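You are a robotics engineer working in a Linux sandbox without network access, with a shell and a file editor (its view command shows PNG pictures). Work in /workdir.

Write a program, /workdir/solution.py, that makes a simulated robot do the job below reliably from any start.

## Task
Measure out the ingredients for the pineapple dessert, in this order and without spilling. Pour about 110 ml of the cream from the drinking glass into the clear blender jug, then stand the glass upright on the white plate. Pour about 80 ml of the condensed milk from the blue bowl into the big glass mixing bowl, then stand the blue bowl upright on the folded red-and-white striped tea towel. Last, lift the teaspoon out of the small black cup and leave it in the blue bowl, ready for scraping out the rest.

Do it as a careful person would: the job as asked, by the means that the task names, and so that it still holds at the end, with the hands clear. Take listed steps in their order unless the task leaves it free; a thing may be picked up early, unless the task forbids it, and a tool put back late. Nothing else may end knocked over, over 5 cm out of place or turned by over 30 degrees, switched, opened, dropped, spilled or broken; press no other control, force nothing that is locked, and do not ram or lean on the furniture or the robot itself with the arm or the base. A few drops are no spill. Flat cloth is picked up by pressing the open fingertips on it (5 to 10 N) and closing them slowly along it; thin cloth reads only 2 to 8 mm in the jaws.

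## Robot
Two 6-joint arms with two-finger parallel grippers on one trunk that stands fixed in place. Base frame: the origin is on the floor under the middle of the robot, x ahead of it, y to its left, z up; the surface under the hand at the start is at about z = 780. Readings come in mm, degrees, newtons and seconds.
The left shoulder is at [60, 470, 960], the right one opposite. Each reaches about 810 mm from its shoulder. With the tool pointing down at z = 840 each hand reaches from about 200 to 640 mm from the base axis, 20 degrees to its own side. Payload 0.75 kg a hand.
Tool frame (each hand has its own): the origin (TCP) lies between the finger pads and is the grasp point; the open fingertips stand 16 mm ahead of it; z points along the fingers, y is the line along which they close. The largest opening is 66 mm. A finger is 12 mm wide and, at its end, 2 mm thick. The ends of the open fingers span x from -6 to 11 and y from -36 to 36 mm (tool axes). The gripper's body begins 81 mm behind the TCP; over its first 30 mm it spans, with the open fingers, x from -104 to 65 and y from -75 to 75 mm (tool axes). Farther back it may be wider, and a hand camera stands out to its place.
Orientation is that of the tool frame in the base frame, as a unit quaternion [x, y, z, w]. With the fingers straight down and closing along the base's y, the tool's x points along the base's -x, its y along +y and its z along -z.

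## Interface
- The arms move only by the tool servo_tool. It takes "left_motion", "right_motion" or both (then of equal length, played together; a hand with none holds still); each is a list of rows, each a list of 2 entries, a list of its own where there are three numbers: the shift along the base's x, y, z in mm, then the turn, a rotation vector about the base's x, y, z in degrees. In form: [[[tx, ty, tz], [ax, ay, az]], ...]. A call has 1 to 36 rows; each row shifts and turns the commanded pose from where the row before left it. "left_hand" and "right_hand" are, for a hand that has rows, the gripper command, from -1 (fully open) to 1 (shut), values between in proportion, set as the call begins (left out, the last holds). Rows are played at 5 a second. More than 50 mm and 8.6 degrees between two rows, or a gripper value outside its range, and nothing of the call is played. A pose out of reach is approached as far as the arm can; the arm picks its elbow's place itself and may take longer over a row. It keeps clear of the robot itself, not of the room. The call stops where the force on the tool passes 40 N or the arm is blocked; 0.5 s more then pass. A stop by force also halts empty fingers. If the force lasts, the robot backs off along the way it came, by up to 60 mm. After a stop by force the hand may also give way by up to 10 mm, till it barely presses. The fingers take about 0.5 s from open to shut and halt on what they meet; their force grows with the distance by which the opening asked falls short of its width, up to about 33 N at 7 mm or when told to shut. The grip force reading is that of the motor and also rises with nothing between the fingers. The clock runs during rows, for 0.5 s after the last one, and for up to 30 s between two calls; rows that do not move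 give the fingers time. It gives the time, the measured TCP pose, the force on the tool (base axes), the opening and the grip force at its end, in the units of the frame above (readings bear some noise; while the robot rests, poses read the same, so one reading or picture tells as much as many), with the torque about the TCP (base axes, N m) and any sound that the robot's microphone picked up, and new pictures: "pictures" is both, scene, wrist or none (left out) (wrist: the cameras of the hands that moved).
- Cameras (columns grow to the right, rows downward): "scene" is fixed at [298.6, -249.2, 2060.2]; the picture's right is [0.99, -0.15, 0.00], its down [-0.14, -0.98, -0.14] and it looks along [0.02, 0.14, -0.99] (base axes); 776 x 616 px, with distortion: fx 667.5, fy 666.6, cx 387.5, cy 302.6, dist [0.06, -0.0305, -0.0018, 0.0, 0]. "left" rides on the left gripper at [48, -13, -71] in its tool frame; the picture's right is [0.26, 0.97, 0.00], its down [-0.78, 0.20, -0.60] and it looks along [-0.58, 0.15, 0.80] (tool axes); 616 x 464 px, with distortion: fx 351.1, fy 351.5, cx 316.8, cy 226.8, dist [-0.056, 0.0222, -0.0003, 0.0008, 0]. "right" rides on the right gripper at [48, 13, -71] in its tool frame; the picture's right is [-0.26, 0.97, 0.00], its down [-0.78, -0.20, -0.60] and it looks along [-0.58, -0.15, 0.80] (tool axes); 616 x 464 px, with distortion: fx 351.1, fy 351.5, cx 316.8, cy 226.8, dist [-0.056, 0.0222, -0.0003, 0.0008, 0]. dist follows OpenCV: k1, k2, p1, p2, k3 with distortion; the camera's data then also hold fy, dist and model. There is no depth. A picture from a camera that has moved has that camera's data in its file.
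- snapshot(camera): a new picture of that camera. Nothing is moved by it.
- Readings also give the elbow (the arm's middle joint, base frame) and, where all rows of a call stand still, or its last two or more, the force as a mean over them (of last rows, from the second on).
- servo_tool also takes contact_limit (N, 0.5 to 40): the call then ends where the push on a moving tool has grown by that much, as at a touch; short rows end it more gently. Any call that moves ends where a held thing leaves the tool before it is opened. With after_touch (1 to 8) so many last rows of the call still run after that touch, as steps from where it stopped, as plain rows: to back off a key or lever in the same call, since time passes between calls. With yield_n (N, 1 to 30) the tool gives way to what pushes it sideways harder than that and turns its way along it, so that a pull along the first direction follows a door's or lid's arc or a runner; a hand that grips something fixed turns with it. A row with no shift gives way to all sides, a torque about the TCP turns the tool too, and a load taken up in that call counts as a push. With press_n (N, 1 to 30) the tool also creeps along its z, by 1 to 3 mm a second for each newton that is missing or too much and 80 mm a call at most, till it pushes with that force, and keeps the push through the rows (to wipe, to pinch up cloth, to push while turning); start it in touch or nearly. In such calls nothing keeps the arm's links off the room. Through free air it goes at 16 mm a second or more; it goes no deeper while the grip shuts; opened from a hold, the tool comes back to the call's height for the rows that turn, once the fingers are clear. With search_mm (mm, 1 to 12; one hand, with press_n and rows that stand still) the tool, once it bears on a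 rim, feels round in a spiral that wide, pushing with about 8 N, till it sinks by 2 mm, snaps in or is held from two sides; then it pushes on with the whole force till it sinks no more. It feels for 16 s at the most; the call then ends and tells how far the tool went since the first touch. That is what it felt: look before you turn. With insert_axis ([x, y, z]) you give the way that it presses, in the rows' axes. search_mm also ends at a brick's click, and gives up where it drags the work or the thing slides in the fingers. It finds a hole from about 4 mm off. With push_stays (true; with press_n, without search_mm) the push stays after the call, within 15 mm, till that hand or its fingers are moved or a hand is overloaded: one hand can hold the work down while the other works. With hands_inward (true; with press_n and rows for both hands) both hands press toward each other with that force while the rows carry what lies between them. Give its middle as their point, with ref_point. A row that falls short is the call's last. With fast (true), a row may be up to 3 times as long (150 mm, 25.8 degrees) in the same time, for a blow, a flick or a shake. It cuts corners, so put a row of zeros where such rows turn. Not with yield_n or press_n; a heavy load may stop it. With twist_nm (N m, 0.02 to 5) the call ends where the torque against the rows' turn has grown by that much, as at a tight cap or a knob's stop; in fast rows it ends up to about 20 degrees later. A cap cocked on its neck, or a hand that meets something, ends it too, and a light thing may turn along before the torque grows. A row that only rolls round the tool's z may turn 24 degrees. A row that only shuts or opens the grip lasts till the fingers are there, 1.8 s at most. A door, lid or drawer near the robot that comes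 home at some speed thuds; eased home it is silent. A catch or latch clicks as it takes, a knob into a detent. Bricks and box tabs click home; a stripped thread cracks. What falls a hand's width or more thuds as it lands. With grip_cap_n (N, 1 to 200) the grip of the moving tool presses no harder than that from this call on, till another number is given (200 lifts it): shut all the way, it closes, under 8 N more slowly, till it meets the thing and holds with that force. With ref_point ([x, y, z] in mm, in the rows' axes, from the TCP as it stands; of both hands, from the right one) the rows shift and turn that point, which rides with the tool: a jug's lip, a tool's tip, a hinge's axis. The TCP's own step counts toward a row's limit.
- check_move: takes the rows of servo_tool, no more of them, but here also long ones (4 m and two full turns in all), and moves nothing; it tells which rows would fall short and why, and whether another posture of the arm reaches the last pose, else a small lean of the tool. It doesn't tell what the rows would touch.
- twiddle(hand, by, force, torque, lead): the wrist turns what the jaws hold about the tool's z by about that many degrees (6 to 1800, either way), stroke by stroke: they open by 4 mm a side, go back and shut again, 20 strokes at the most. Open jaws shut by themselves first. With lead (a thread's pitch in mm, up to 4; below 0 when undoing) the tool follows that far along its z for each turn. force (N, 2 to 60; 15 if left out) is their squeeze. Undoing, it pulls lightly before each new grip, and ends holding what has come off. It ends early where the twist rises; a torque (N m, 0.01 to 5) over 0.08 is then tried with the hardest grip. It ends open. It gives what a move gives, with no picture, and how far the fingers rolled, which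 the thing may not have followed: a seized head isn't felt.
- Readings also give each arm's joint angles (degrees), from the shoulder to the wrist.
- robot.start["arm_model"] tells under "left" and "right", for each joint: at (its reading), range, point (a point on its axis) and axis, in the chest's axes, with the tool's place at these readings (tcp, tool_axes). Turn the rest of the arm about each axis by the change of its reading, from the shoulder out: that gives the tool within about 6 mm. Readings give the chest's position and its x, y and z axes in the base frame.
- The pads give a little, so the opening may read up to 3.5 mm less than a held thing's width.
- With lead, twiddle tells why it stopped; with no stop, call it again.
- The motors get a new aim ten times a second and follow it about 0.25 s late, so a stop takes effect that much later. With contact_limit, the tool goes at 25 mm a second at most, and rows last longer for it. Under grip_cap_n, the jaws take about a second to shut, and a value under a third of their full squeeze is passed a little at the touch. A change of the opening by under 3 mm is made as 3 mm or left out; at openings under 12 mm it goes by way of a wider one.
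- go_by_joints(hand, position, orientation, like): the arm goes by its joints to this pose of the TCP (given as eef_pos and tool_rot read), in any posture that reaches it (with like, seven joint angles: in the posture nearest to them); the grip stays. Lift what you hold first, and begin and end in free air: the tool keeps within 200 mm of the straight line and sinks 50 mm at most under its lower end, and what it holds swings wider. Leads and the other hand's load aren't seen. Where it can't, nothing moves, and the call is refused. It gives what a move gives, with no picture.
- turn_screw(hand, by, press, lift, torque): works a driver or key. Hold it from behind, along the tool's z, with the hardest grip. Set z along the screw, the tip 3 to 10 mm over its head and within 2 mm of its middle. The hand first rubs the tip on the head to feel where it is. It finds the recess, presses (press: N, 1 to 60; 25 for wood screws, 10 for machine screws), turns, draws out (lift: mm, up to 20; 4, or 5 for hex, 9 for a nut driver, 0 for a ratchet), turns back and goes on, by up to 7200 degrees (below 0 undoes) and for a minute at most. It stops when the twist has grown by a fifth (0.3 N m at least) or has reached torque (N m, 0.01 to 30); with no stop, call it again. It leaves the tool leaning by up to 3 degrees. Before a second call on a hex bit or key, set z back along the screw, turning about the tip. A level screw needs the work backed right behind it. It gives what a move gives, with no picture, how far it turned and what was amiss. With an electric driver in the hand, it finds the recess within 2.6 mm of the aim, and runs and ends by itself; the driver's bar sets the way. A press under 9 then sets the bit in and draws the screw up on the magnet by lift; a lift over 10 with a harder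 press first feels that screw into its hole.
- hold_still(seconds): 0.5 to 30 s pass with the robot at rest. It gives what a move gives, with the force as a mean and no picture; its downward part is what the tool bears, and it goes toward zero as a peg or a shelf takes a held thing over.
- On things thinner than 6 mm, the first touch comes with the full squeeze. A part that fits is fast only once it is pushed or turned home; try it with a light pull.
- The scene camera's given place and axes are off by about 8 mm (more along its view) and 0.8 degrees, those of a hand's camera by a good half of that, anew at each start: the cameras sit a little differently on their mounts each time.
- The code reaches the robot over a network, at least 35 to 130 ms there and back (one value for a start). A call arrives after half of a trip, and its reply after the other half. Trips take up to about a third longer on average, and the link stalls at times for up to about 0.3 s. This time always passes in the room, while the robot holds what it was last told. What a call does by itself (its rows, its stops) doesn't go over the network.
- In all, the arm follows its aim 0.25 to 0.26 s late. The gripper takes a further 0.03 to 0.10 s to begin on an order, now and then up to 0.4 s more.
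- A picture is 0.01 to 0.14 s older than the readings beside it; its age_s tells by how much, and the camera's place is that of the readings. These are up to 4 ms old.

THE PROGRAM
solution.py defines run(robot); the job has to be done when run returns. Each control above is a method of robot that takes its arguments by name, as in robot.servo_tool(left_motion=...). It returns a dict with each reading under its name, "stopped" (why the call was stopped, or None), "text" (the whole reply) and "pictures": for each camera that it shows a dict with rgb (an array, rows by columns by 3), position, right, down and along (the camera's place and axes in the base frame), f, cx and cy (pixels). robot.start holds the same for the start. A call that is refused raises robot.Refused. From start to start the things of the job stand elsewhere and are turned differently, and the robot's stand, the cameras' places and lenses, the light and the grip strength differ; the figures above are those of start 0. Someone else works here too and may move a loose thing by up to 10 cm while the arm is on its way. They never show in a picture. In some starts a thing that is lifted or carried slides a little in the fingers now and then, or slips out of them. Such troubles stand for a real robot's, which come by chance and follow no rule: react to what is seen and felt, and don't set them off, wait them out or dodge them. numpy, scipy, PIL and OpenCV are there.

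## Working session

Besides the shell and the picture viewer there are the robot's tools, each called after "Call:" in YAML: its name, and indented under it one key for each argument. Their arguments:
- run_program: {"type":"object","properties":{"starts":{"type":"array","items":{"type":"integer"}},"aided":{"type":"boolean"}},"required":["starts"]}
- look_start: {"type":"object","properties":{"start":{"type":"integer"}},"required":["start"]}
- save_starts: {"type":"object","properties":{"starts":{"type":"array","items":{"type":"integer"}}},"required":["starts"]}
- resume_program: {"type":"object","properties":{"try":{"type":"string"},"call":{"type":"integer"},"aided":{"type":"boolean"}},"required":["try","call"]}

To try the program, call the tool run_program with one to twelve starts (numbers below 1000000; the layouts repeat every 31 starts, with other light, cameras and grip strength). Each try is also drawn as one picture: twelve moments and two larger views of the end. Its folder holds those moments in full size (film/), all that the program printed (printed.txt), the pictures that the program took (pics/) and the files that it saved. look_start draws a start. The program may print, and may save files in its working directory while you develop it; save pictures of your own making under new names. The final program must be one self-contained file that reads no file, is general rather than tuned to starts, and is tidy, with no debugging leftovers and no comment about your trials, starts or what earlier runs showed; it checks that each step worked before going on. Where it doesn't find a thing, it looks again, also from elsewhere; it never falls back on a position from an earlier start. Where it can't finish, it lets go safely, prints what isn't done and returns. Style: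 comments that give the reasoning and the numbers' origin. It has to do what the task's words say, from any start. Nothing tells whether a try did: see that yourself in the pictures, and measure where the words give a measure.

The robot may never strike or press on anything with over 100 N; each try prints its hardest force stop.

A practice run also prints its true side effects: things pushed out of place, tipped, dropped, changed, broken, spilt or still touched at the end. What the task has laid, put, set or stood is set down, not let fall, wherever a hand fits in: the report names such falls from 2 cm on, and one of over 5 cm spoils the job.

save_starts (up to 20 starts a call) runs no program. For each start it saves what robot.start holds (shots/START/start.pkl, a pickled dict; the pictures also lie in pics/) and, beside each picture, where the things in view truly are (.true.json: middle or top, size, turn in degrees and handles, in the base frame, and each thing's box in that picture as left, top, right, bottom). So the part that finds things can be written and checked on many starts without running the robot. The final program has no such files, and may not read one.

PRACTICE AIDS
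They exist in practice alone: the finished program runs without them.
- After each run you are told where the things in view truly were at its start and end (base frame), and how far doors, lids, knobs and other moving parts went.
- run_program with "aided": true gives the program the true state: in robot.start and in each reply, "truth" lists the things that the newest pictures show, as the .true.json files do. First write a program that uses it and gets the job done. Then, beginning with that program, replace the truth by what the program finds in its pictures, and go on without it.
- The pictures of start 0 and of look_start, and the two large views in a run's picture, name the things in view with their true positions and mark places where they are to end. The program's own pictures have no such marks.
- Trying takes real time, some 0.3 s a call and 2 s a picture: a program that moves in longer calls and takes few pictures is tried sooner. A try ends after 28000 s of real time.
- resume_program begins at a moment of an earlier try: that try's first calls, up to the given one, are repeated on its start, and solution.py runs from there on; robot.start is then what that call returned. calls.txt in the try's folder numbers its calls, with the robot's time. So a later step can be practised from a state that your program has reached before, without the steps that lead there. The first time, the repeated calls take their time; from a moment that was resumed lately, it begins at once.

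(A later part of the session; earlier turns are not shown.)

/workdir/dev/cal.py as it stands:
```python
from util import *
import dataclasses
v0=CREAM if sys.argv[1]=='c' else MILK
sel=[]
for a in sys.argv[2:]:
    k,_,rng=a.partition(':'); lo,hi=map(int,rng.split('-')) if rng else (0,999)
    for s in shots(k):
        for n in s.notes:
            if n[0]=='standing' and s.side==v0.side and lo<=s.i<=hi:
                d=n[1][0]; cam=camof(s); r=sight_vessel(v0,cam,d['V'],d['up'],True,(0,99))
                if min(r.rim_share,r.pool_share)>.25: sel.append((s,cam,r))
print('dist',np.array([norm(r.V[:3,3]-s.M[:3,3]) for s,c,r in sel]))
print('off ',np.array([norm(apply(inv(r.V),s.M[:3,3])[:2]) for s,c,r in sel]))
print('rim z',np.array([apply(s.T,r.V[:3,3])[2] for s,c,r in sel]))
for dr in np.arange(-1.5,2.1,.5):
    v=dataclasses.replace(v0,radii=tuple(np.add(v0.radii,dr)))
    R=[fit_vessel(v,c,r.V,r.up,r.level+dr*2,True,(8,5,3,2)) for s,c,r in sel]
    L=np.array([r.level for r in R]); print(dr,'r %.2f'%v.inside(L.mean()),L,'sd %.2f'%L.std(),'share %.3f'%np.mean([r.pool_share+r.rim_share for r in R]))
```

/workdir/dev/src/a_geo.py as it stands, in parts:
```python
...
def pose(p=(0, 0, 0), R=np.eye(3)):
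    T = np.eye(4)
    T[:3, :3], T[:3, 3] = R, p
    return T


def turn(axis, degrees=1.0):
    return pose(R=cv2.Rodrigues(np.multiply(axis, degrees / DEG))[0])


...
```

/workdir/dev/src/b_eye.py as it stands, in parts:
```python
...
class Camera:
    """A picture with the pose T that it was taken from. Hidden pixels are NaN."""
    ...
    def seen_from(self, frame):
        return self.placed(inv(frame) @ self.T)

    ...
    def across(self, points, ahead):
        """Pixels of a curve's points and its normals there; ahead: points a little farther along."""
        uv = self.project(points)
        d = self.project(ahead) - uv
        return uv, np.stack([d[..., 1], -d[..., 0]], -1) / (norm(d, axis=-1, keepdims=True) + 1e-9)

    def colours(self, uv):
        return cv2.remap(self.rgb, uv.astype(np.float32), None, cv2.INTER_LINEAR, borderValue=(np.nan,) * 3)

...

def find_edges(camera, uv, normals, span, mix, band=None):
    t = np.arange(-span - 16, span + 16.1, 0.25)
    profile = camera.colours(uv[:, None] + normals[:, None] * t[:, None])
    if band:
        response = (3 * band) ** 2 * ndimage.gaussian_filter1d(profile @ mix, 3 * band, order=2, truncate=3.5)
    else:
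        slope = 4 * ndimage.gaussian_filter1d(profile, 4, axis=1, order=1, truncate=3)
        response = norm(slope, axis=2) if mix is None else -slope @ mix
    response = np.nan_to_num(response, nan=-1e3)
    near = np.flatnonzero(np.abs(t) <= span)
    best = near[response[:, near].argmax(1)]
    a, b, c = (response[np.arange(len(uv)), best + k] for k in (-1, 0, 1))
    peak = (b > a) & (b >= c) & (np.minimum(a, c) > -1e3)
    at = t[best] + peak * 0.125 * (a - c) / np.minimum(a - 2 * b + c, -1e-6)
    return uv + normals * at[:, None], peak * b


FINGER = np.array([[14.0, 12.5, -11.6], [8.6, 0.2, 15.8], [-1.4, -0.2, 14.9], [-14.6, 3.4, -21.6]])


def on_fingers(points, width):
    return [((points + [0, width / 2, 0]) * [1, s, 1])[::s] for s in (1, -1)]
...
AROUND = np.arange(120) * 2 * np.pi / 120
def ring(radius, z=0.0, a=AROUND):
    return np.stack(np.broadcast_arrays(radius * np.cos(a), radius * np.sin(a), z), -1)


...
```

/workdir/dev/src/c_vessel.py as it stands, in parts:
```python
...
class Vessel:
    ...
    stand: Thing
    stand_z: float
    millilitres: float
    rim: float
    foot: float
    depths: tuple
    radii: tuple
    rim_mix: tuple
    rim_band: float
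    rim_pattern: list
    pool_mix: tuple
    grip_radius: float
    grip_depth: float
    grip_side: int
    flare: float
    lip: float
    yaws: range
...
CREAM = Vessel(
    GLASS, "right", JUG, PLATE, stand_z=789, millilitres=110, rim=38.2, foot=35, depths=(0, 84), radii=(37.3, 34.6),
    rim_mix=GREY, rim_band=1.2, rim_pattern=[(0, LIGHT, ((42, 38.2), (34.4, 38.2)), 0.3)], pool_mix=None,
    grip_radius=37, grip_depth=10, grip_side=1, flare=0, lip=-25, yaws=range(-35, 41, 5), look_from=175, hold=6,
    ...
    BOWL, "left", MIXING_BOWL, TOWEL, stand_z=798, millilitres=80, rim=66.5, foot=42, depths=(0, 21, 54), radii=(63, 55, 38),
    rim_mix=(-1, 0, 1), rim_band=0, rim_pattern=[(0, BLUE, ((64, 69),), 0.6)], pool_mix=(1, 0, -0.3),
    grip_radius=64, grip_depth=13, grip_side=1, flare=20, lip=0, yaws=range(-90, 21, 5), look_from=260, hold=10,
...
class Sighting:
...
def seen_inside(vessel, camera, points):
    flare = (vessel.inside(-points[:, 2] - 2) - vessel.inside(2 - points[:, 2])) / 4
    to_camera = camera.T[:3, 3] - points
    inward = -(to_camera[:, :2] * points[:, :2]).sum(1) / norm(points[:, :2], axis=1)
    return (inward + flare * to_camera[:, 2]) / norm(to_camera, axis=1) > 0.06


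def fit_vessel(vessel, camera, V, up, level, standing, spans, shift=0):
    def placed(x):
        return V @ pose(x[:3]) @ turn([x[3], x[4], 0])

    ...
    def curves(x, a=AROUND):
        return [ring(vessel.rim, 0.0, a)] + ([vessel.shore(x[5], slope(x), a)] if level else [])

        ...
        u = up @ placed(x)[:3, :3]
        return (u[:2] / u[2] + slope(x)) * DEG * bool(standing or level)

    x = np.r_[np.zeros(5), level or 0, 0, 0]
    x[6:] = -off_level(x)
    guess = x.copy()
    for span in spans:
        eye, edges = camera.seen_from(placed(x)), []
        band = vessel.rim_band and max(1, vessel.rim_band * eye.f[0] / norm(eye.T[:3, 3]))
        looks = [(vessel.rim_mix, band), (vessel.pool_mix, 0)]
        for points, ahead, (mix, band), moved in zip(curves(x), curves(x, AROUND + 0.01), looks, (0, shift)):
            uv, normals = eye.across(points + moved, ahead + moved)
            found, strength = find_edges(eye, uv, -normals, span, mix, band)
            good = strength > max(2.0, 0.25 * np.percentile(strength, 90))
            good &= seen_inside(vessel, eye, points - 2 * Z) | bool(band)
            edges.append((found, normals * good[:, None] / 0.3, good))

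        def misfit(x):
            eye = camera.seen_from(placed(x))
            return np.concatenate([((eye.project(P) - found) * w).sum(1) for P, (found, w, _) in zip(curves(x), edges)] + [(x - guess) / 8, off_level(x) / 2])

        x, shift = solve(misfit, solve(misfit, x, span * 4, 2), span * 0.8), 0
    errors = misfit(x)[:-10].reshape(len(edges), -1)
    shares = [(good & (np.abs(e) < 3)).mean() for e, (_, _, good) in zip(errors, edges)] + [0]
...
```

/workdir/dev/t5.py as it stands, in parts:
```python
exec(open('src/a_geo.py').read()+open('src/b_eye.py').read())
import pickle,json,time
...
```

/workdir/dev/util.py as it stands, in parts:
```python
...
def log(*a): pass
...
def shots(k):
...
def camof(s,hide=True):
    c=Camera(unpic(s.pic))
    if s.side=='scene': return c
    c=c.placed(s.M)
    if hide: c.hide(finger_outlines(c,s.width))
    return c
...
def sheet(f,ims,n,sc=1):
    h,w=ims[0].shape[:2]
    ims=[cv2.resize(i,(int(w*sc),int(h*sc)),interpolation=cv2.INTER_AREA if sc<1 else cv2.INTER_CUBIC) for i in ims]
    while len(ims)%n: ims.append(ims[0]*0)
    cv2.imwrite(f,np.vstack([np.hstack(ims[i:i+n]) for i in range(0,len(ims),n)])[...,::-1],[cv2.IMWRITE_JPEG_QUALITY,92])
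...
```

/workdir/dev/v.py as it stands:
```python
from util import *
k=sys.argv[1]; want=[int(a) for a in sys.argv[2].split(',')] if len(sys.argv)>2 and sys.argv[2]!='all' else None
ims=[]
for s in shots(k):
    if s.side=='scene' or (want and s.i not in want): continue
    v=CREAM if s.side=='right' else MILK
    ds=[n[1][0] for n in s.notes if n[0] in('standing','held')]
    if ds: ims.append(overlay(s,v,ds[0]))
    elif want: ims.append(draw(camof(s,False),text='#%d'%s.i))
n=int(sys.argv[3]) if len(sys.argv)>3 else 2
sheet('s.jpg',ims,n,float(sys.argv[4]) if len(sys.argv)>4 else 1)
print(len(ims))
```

View /workdir/runs/014_start3/film.png

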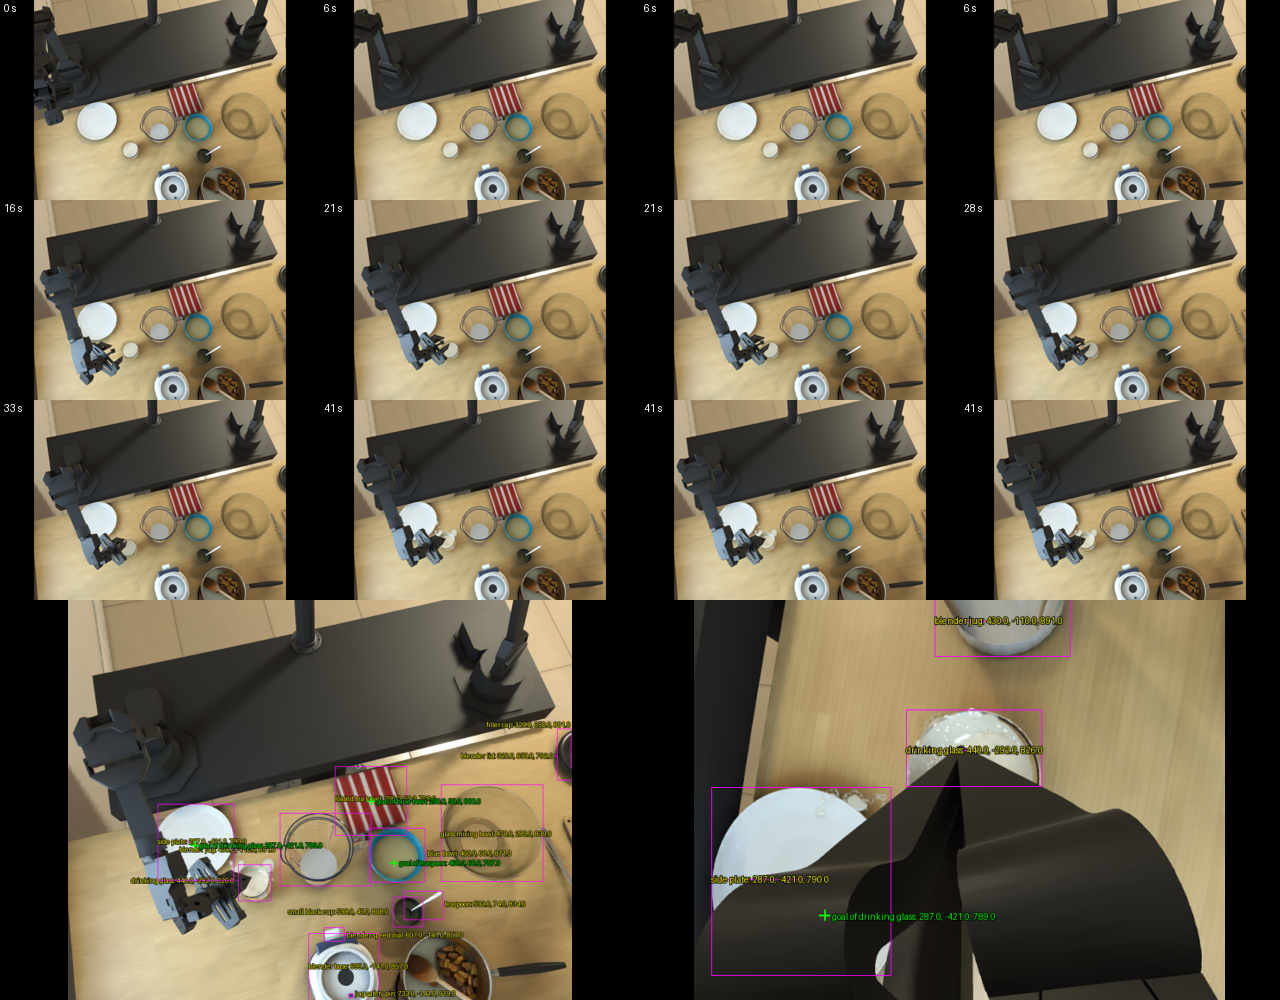

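```bash
cd /workdir; cat > solution.py <<'E'
import numpy as np
def run(robot):
    for i in range(22):
        r = robot.servo_tool(right_motion=[[[0,0,2.5],[0,0,0]]]*2, pictures="wrist" if i%2==0 else "none")
        print(i, r["time_s"], r["right_eef_pos"], r["right_width"], r["right_gripper_force"], r["right_ft_force"], r["stopped"])
        if r["stopped"] or r["right_width"]<1: break
E
cat runs/014_start4/printed.txt | cut -c1-150 | sed -n 10,75p
```

```text
#4 yaw 0 48.00
#4 travel 60.00
#7 standing p [-0.3 22.1 90.6] ax [ 31.    1.8 -48.1] lev 31.00 up [ 31.    1.8 -48.1] share 0.78 0.67
#9 standing p [-12.1 -15.2  89.1] ax [ 32.8   0.2 -46.9] lev 31.05 up [ 32.8   0.2 -46.9] share 0.92 0.61
#9 yaw -15 48.00
#12 standing p [-27.6  37.2  35.5] ax [ 33.    0.6 -46.9] lev 31.04 up [ 33.    0.6 -46.9] share 0.56 0.54
#12 miss 55 2.55 [ 591.  -278.2  873. ]
#17 standing p [-8.9 36.9 14.7] ax [ 32.7  -0.6 -47.1] lev 0.00 up [ 32.7  -0.6 -47.1] share 0.66 0.00
#17 miss 30 2.80 [ 591.2 -277.8  873.7]
#20 standing p [ 6.5 37.  -8.8] ax [ 32.7  -2.3 -47. ] lev 0.00 up [ 32.7  -2.3 -47. ] share 0.34 0.00
#20 miss 0 1.26 [ 590.9 -277.3  874.2]
#22 held p [  5.7  33.4 -10.5] ax [ 35.    0.8 -45.3] lev 30.76 up [ 29.2  -2.8 -49.2] share 0.14 0.28 210.29
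#25 held p [ 3.7 36.3 -5.5] ax [ 24.4   3.6 -51.7] lev 30.18 up [ 26.8  -1.1 -50.6] share 0.17 0.30 212.72
#27 held p [ 3.9 36.4 -5.9] ax [ 25.2   4.1 -51.3] lev 31.24 up [ 23.1  -2.3 -52.4] share 0.18 0.32 208.32
#27 yaw -5 48.00
#27 carry 38.19 [[ 591.2 -277.  1125. ] [ 358.   -88.2 1125. ] [ 358.   -88.2 1125. ]]
#35 held p [ 3.7 36.4 -5.5] ax [ 24.9   3.6 -51.5] lev 31.19 up [ 33.7  -0.5 -46.3] share 0.17 0.40 208.51
#38 held p [ 6.2 37.6 -8.6] ax [ 32.7   6.4 -46.6] lev 25.17 up [ 30.   12.  -47.3] share 0.17 0.37 233.56
#39 volume standing 209.08 held 233.56
#45 tipped 52.12 52.28
#46 held p [ 1.5 34.5 -2.3] ax [  8.6   2.3 -56.6] lev 0.00 up [  8.6   2.3 -56.6] share 0.15 0.00 341.22
#50 held p [ 4.1 36.4 -5.9] ax [ 25.5   3.4 -51.2] lev 54.28 up [ 32.6   1.7 -47.1] share 0.17 0.36 114.88
#50 stage 233.56 114.88 short -8.68 offset 4.82
#50 yaw 25 48.00
#50 carry 35.37 [[ 356.2  -90.5 1128.6] [ 307.  -342.5 1128.6] [ 307.  -342.5  941. ]]
#55 held p [ 5.7 35.1  0.3] ax [ 31.9  -6.8 -47.1] lev 78.84 up [ 31.8   1.1 -47.6] share 0.16 0.02 19.50
#57 held p [ 3.6 36.2 -0.3] ax [ 19.9   1.  -53.7] lev 57.16 up [ 33.2   0.8 -46.7] share 0.12 0.23 103.48
#59 down 13.29 9.00 -5.00
#60 down 12.77 16.10 -6.90
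#61 down 12.29 21.70 -8.90
#64 travel 57.50
#66 standing p [ -2.6 -12.2 114.1] ax [ 31.5  -1.7 -47.9] lev 56.99 up [ 31.5  -1.7 -47.9] share 0.91 0.39
#68 standing p [ -9.2 -14.1  92.1] ax [ 31.8  -1.1 -47.6] lev 57.13 up [ 31.8  -1.1 -47.6] share 0.93 0.41
#71 standing p [ -4.4 -16.  111.5] ax [ 32.9   0.1 -46.9] lev 56.15 up [ 32.9   0.1 -46.9] share 0.92 0.33
#74 standing p [-54.9   8.4 156.7] ax [ 32.9  -0.9 -46.9] lev 58.35 up [ 32.9  -0.9 -46.9] share 0.92 0.55
#77 standing p [  4.1 -46.1  94.9] ax [ 33.4   0.7 -46.5] lev 55.31 up [ 33.4   0.7 -46.5] share 0.69 0.39
#80 standing p [ 32.  -14.5  84.8] ax [ 36.8   0.6 -43.9] lev 47.37 up [ 36.8   0.6 -43.9] share 0.47 0.26
#80 RESULT drinking glass 209.08 103.62 105.46
#80 travel 57.50
#82 survey drinking glass [ 296. -330.  872.] 0.41
#82 survey blender jug [ 396. -110. 1001.] 0.85
#82 survey white plate [ 306.9 -342.2  800. ] 1.00
#82 survey blue bowl [458.4  98.6 841. ] 1.00
#82 survey mixing bowl [454.8 294.7 881. ] 0.79
#82 survey tea towel [289.6  87.2 798. ] 0.69
#82 survey black cup [593.2  86.5 836. ] 0.90
#82 yaw -40 24.42
#82 travel 51.49
#85 standing p [-38.1  -9.3 167.7] ax [ 30.8  20.8 -43.6] lev 20.92 up [ 30.8  20.8 -43.6] share 0.93 0.86
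#85 yaw -40 24.42
#87 standing p [-29.5  55.3  53. ] ax [ 31.2  18.9 -44.2] lev 21.19 up [ 31.2  18.9 -44.2] share 0.58 0.52
#87 miss 55 8.73 [454.2 114.4 838.3]
#90 standing p [-22.3  59.6  31.1] ax [ 31.   19.5 -44.1] lev 0.00 up [ 31.   19.5 -44.1] share 0.54 0.00
#90 miss 30 1.14 [454.6 115.2 837.9]
#93 standing p [-4.9 61.4  6.4] ax [ 30.9  18.7 -44.4] lev 0.00 up [ 30.9  18.7 -44.4] share 0.50 0.00
#93 miss 0 1.33 [454.8 115.5 837.8]
#95 held p [-3.8 58.6  7.6] ax [ 31.   18.5 -44.5] lev 20.12 up [ 31.4  19.9 -43.6] share 0.46 0.28 235.10
#98 held p [-4.2 58.5  8.1] ax [ 30.4  19.3 -44.5] lev 17.88 up [ 32.   20.9 -42.7] share 0.45 0.22 256.97
#100 held p [-4.1 59.6 10.6] ax [ 30.6  18.9 -44.6] lev 19.97 up [ 31.8  19.9 -43.3] share 0.44 0.28 236.53
#100 yaw -30 48.00
#100 carry 37.37 [[430.9  87.8 974. ] [391.7 340.8 974. ] [391.7 340.8 974. ]]
#106 held p [-4.2 59.4 10.1] ax [ 30.6  19.2 -44.4] lev 18.54 up [ 31.8  21.  -42.8] share 0.44 0.30 250.53
#109 held p [-4.3 58.9  9.3] ax [ 30.5  19.3 -44.5] lev 20.84 up [ 31.3  18.9 -44.1] share 0.43 0.39 228.26
#110 volume standing 227.45 held 228.26
#115 tipped 24.45 24.74
#116 held p [-4.2 59.3  9.6] ax [ 30.7  19.2 -44.4] lev 0.00 up [ 30.7  19.2 -44.4] share 0.38 0.00 456.69
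```

Call:
resume_program:
  try: "014_start3"
  call: 26
  aided: true

```text
start 3: the program ran to its end; ended at 43 s after 5 calls; force stops 0; side effects: none; picture: runs/015_start3/film.png
truly, at the start (base frame, mm): drinking glass middle [484.0, -286.0, 826.0], turned 7.0 degrees; blender jug middle [430.0, -110.0, 891.0], turned -90.0 degrees; side plate middle [287.0, -421.0, 790.0], turned -5.0 degrees; blue bowl middle [460.0, 60.0, 811.0], turned -90.0 degrees; glass mixing bowl middle [470.0, 289.0, 830.0], turned 87.0 degrees; folded tea towel middle [290.0, 50.0, 788.0], turned -90.0 degrees; teaspoon middle [592.0, 74.0, 834.0], turned -75.0 degrees; filler cap middle [320.0, 650.0, 801.0], turned -90.0 degrees; blender lid middle [320.0, 650.0, 792.0], turned -90.0 degrees
truly, at the end (base frame, mm): drinking glass middle [417.0, -290.0, 826.0], turned 21.0 degrees; blender jug middle [430.0, -110.0, 891.0], turned -90.0 degrees; side plate middle [287.0, -421.0, 790.0], turned -5.0 degrees; blue bowl middle [460.0, 60.0, 811.0], turned -90.0 degrees; glass mixing bowl middle [470.0, 289.0, 830.0], turned 87.0 degrees; folded tea towel middle [290.0, 50.0, 788.0], turned -90.0 degrees; teaspoon middle [592.0, 74.0, 834.0], turned -75.0 degrees; blender speed dial middle [607.0, -141.0, 857.0], turned to 0.0 degrees (shut 0.0, open 135.0); blender base middle [695.0, -141.0, 857.0], turned -90.0 degrees; filler cap middle [320.0, 650.0, 801.0], turned -90.0 degrees; jug safety pin middle [733.0, -141.0, 919.0], slid to -0.0 (shut 0.0, open 5.0); blender lid middle [320.0, 650.0, 792.0], turned -90.0 degrees; kitchen scale tare button middle [504.0, 665.0, 799.0], slid to -0.0 (shut 0.0, open 2.0); small black cup middle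 [598.0, 45.0, 808.0], turned -90.0 degrees; whisk middle [610.0, 585.0, 807.0], turned 2.0 degrees
truly, parts that move: kitchen scale tare button slides from 0 (shut) to 2 (open) mm: -0 at the start, -0 to -0 on the way, -0 at the end; blender speed dial turns from 0 (shut) to 135 (open) degrees: 0 at the start, 0 to 0 on the way, 0 at the end; jug safety pin slides from 0 (shut) to 5 (open) mm: -0 at the start, -0 to -0 on the way, -0 at the end
0 38.6 [457.5, -305.0, 906.2] 6.9 32.6 [10.6, 2.4, -10.0] None
1 39.5 [456.2, -304.8, 910.5] 6.9 32.9 [4.2, 1.9, -12.1] None
2 40.5 [455.1, -304.9, 915.2] 6.9 33.1 [0.7, 1.2, -13.3] None
3 41.4 [456.4, -305.2, 920.1] 6.9 32.7 [0.7, 0.7, -12.9] None
4 43.0 [457.9, -305.1, 929.8] 0.0 25.3 [-5.8, 0.2, -1.8] stopped in row 2 (right hand): the held thing left the tool; the commanded pose is now the measured one
```

```bash
cd /workdir/dev; python3 v.py 014_start4 22,27,38,46,50,55,57,66,80 3 .9
```

```text
9
```

View /workdir/dev/s.jpg

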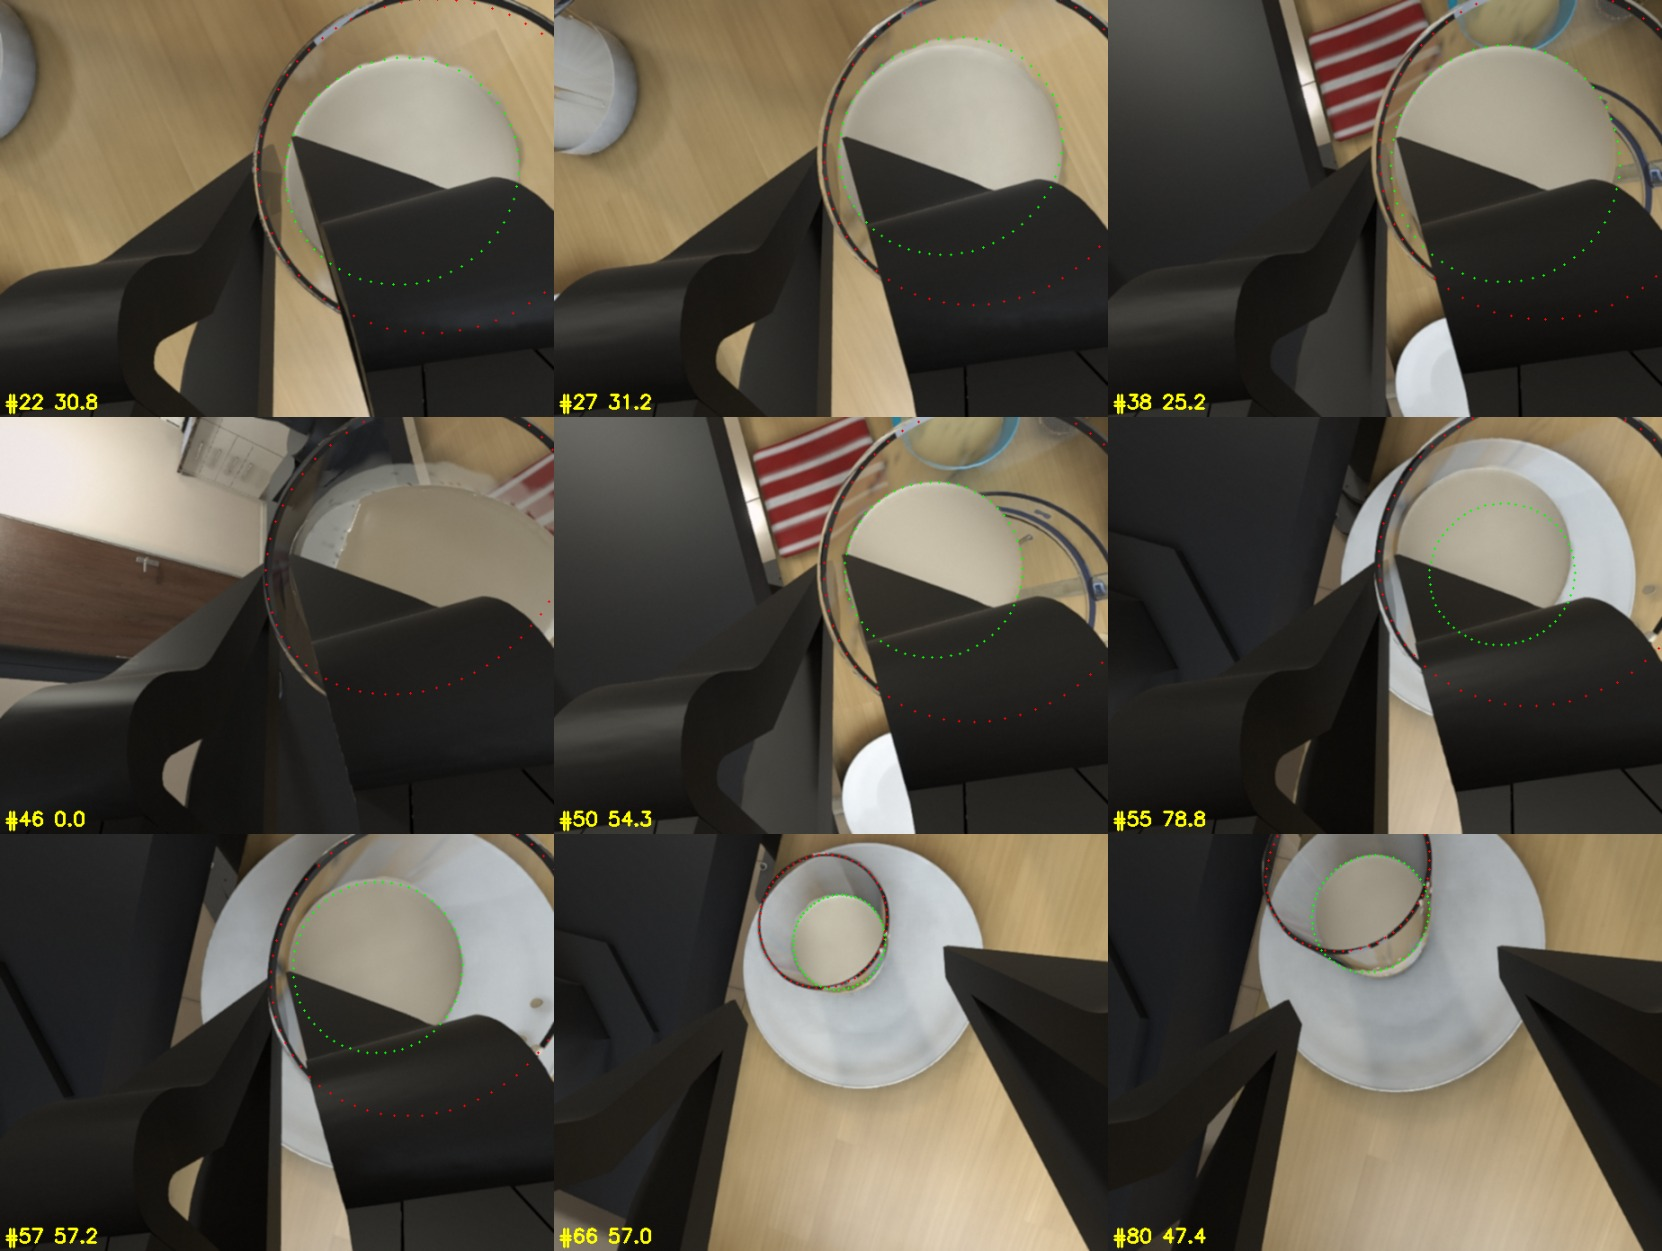

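```bash
cd /workdir/dev; python3 - <<'E'
p='src/b_eye.py'; s=open(p).read()
a=s.index("def find_edges"); b=s.index("FINGER = ")
s=s[:a]+'''def find_edges(camera, uv, normals, span, mix, band=None):
    t = np.arange(-span - 12, span + 12.1, 0.25)
    profile = camera.colours(uv[:, None] + normals[:, None] * t[:, None])
    if band:
        light = ndimage.gaussian_filter1d(np.log(profile @ mix + 20), max(2, 1.2 * band), truncate=2)
        flank = int(4 * band + 6)
        before, after = (np.roll(light, k, axis=1) - light for k in (flank, -flank))
        response = 50 * (np.minimum(before, after) + 0.25 * (before + after))
    else:
        slope = 4 * ndimage.gaussian_filter1d(profile, 4, axis=1, order=1, truncate=3)
        response = norm(slope, axis=2) if mix is None else -slope @ mix
    response = np.nan_to_num(response, nan=-1e3)
    near = np.flatnonzero(np.abs(t) <= span)
    best = near[response[:, near].argmax(1)]
    a, b, c = (response[np.arange(len(uv)), best + k] for k in (-1, 0, 1))
    peak = (b > a) & (b >= c) & (np.minimum(a, c) > -1e3)
    at = t[best] + peak * 0.125 * (a - c) / np.minimum(a - 2 * b + c, -1e-6)
    return uv + normals * at[:, None], peak * b


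'''+s[b:]
open('/tmp/b_new.py','w').write(s)
E
cat > t11.py <<'E'
from util import *
ims=[]
for k,i in (('014_start4',38),('014_start4',50),('012',49),('014_start4',57)):
    s=[s for s in shots(k) if s.i==i][0]; d=[n[1][0] for n in s.notes if n[0]=='held'][0]
    eye=camof(s).seen_from(d['V']); a=np.linspace(-np.pi,np.pi,1400)
    uv,n=eye.across(ring(38.2,0,a),ring(38.2,0,a+.01)); t=np.arange(-22,22,.25)
    im=np.nan_to_num(eye.colours(uv[:,None]+n[:,None]*t[:,None]),nan=0).transpose(1,0,2).astype(np.uint8).copy(); im[88,::20]=(255,0,0)
    ims.append(im)
sheet('s.jpg',ims,1)
E
python3 t11.py
```

```text
(no output)
```

View /workdir/dev/s.jpg

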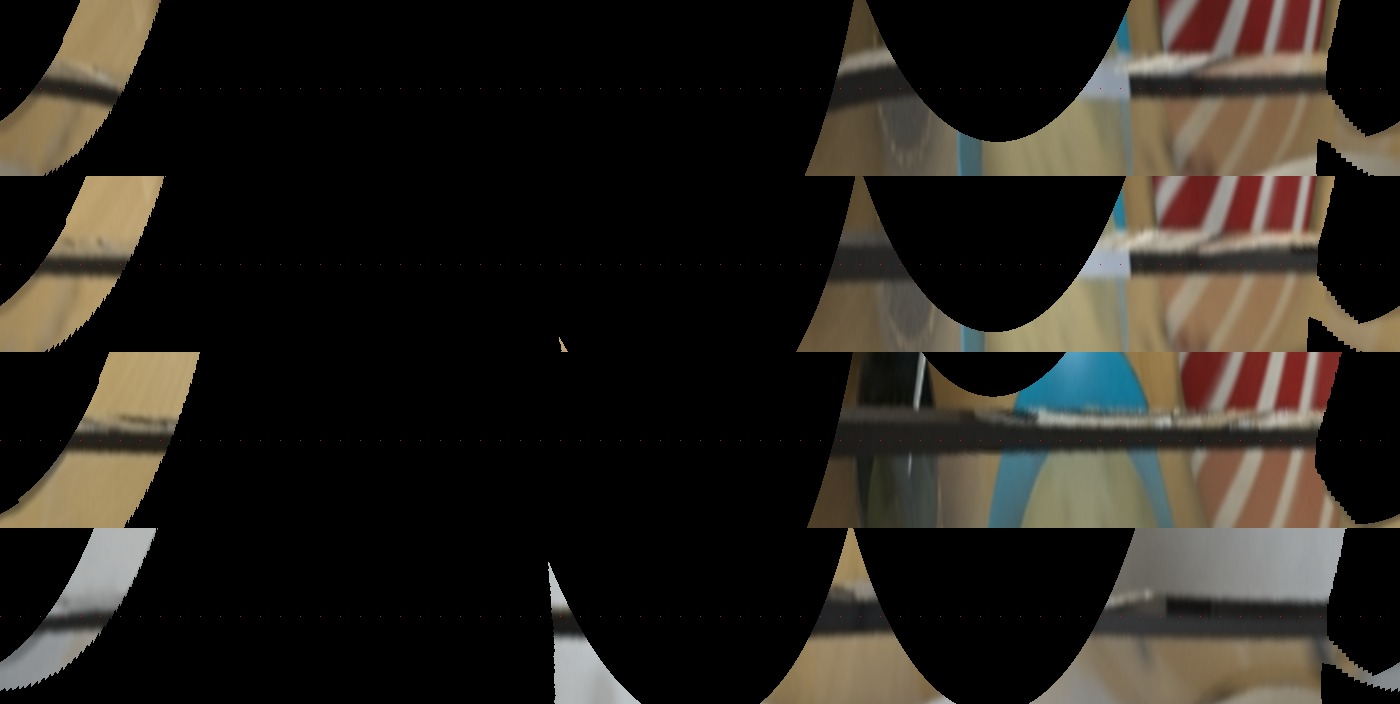

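```bash
cd /workdir/dev; python3 - <<'E'
p='src/b_eye.py'; s=open(p).read()
a=s.index("def find_edges"); b=s.index("    response = np.nan_to_num(response")
s=s[:a]+'''def find_edges(camera, uv, normals, span, mix):
    t = np.arange(-span - 3, span + 3.1, 0.25)
    profile = camera.colours(uv[:, None] + normals[:, None] * t[:, None])
    slope = 4 * ndimage.gaussian_filter1d(profile, 4, axis=1, order=1, truncate=2.5)
    response = norm(slope, axis=2) if mix is None else -slope @ mix
'''+s[b:]
open(p,'w').write(s)
p='src/c_vessel.py'; s=open(p).read()
s=s.replace("rim_band: float","clear: bool").replace("rim_band=1.2","clear=True").replace("rim_band=0","clear=False").replace("rim=38.2","rim=37.3")
a=s.index("        band = vessel.rim_band"); b=s.index("            edges.append")
s=s[:a]+'''        looks = [(vessel.rim_mix, 0, vessel.clear), (vessel.pool_mix, shift, False)]
        for points, ahead, (mix, moved, all_round) in zip(curves(x), curves(x, AROUND + 0.01), looks):
            uv, normals = eye.across(points + moved, ahead + moved)
            found, strength = find_edges(eye, uv, -normals, span, mix)
            good = strength > max(2.0, 0.2 * np.percentile(strength, 90))
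            good &= seen_inside(vessel, eye, points - 2 * Z) | all_round
'''+s[b:]
open(p,'w').write(s)
E
python3 - <<'E'
from util import *
c=Camera(dict(rgb=np.zeros((9,9,3)),position=[0,0,0],right=X,down=Y,along=Z,f=100,cx=0,cy=0))
print(c.across(ring(1,100,np.array([0.])),ring(1,100,np.array([0.01]))))
c=c.placed(pose((0,0,200))@turn(X,180)); print(c.across(ring(1,100,np.array([0.])),ring(1,100,np.array([0.01]))))
E
python3 cal.py c 010 011 012 013:0-30 014_start3; python3 cal.py c 014_start4:0-30;  python3 cal.py c 014_start4:60-78; python3 cal.py m 014_start4:80-100; python3 cal.py m 014_start4:170-200
```

```text
(array([[1., 0.]]), array([[1., 0.]]))
(array([[ 1., -0.]]), array([[-1.,  0.]]))
dist [181.2 171.9 142.6 119.3  91.9 162.1 172.5 134.4 111.9 162.4 171.9 133.9 109.1  79.9 162.3 171.8 134.5 109.4  81.8 162.5 171.9 131.9 107.9  81.1]
off  [43.4 40.8 54.3 49.9 48.8 30.1 44.7 21.3 34.3 30.3 44.7 22.2 20.3 21.  30.5 44.5 22.2 23.2 22.  30.3 47.4 18.9 24.5 22.5]
rim z [867.5 870.8 877.8 877.2 877.  879.6 880.4 877.4 876.8 879.6 880.8 877.3 877.3 876.8 879.5 880.8 877.5 877.  876.7 879.6 880.8 877.6 877.4 877. ]
-1.5 r 34.70 [33.4 33.6 34.8 36.1 36.6 33.2 33.7 33.8 34.6 33.3 33.6 33.8 34.4 34.9 33.3 33.6 33.8 34.4 35.  33.3 33.8 33.8 34.5 34.9] sd 0.86 share 1.338
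-1.0 r 35.14 [35.5 35.7 36.4 36.6 37.2 35.4 35.7 35.9 36.2 35.5 35.7 35.9 36.2 36.4 35.5 35.6 35.9 36.2 36.5 35.5 35.8 35.9 36.2 36.4] sd 0.43 share 1.357
-0.5 r 35.58 [37.8 37.8 38.  38.  38.  37.7 37.9 37.9 37.9 37.8 37.8 37.9 38.  37.9 37.7 37.8 37.9 38.  37.9 37.7 37.9 37.9 38.  37.9] sd 0.10 share 1.371
0.0 r 36.02 [40.1 40.  39.7 39.5 38.8 39.9 40.1 40.  39.7 40.  40.1 40.  39.8 39.4 39.9 40.  40.  39.8 39.4 39.9 40.  39.9 39.7 39.4] sd 0.30 share 1.386
0.5 r 36.46 [42.4 42.3 41.4 40.  39.5 42.2 42.4 42.  41.4 42.3 42.3 42.  41.6 40.9 42.2 42.3 42.  41.6 41.  42.2 42.3 42.  41.5 40.9] sd 0.75 share 1.396
1.0 r 36.90 [44.8 44.6 43.2 40.2 40.2 44.5 44.6 44.1 43.1 44.6 44.6 44.1 43.4 42.4 44.5 44.5 44.1 43.4 42.5 44.5 44.5 44.  43.2 42.4] sd 1.27 share 1.391
1.5 r 37.34 [47.2 46.9 45.1 41.4 41.  46.8 46.9 46.2 44.8 46.9 46.9 46.1 45.2 43.9 46.9 46.8 46.2 45.2 44.  46.9 46.8 46.1 45.  43.9] sd 1.67 share 1.387
2.0 r 37.77 [49.6 49.2 47.  42.8 41.7 49.2 49.2 48.2 46.6 49.3 49.2 48.2 47.  45.4 49.2 49.1 48.2 46.9 45.5 49.2 49.  48.1 46.7 45.4] sd 2.08 share 1.377
dist [169.6 173.9 133.2 106.3  80. ]
off  [48.3 49.5 24.6 22.3 24. ]
rim z [873.3 874.5 871.6 872.1 871.7]
-1.5 r 34.95 [26.3 26.2 26.  26.5 26.9] sd 0.33 share 1.273
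-1.0 r 35.40 [27.9 27.8 27.9 28.3 28.7] sd 0.33 share 1.288
-0.5 r 35.84 [29.7 29.7 29.9 30.  30.1] sd 0.18 share 1.295
0.0 r 36.28 [31.6 31.7 31.9 31.7 31.5] sd 0.12 share 1.303
0.5 r 36.72 [33.6 33.7 33.9 33.5 33. ] sd 0.31 share 1.307
1.0 r 37.16 [35.6 35.8 35.8 35.2 34.6] sd 0.47 share 1.303
1.5 r 37.60 [37.7 37.9 37.8 36.9 36.1] sd 0.70 share 1.307
2.0 r 38.04 [39.7 40.  39.8 38.6 38. ] sd 0.79 share 1.308
dist [194.3 176.3 193.1 252.3 182.8]
off  [71.6 53.3 71.2 48.8 84.4]
rim z [883.  882.4 883.4 879.8 884.5]
-1.5 r 34.19 [50.1 50.2 50.8 48.4 50.6] sd 0.85 share 1.347
-1.0 r 34.62 [52.4 52.4 52.9 51.4 52. ] sd 0.51 share 1.360
-0.5 r 35.06 [53.8 54.7 53.3 54.6 53.6] sd 0.54 share 1.348
0.0 r 35.52 [52.9 57.1 54.2 57.7 55.2] sd 1.80 share 1.348
0.5 r 35.98 [54.6 55.4 55.2 61.  56.8] sd 2.31 share 1.355
1.0 r 36.41 [56.6 57.3 56.9 64.2 58.5] sd 2.83 share 1.347
1.5 r 36.85 [58.5 59.4 58.3 67.7 59.6] sd 3.53 share 1.335
2.0 r 37.30 [60.  61.2 59.6 69.2 61.2] sd 3.54 share 1.282
dist [258.4 167.2 149.2]
off  [117.4 117.5 115.3]
rim z [836.7 835.8 835.8]
-1.5 r 53.93 [19.  20.  20.7] sd 0.68 share 1.008
-1.0 r 54.28 [19.6 20.4 20.8] sd 0.50 share 1.067
-0.5 r 54.62 [20.2 20.8 21.1] sd 0.34 share 1.164
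0.0 r 54.92 [20.9 21.2 21.4] sd 0.19 share 1.264
0.5 r 55.16 [21.5 21.7 21.8] sd 0.11 share 1.347
1.0 r 55.39 [22.1 22.2 22.3] sd 0.06 share 1.375
1.5 r 55.62 [22.8 22.7 22.7] sd 0.03 share 1.372
2.0 r 55.86 [23.4 23.1 23.1] sd 0.13 share 1.267
dist [259.5 259.  253.3 330.4 241.9 219. ]
off  [122.7 117.2 117.7 145.4 115.5 113.5]
rim z [852.1 852.8 852.3 852.6 852.7 853. ]
-1.5 r 49.19 [29.4 29.1 29.3 29.1 29.6 29.7] sd 0.23 share 1.472
-1.0 r 49.41 [29.9 29.7 29.8 29.8 30.  30.2] sd 0.18 share 1.511
-0.5 r 49.62 [30.5 30.4 30.4 30.3 30.6 30.7] sd 0.13 share 1.579
0.0 r 49.80 [31.1 31.  31.  31.  31.2 31.3] sd 0.12 share 1.689
0.5 r 49.98 [31.7 31.6 31.7 31.6 31.8 31.9] sd 0.11 share 1.800
1.0 r 50.16 [32.3 32.3 32.3 32.2 32.4 32.5] sd 0.09 share 1.886
1.5 r 50.33 [33.  32.9 33.  32.8 33.  33.1] sd 0.08 share 1.924
2.0 r 50.50 [33.6 33.6 33.6 33.5 33.7 33.7] sd 0.06 share 1.924
```

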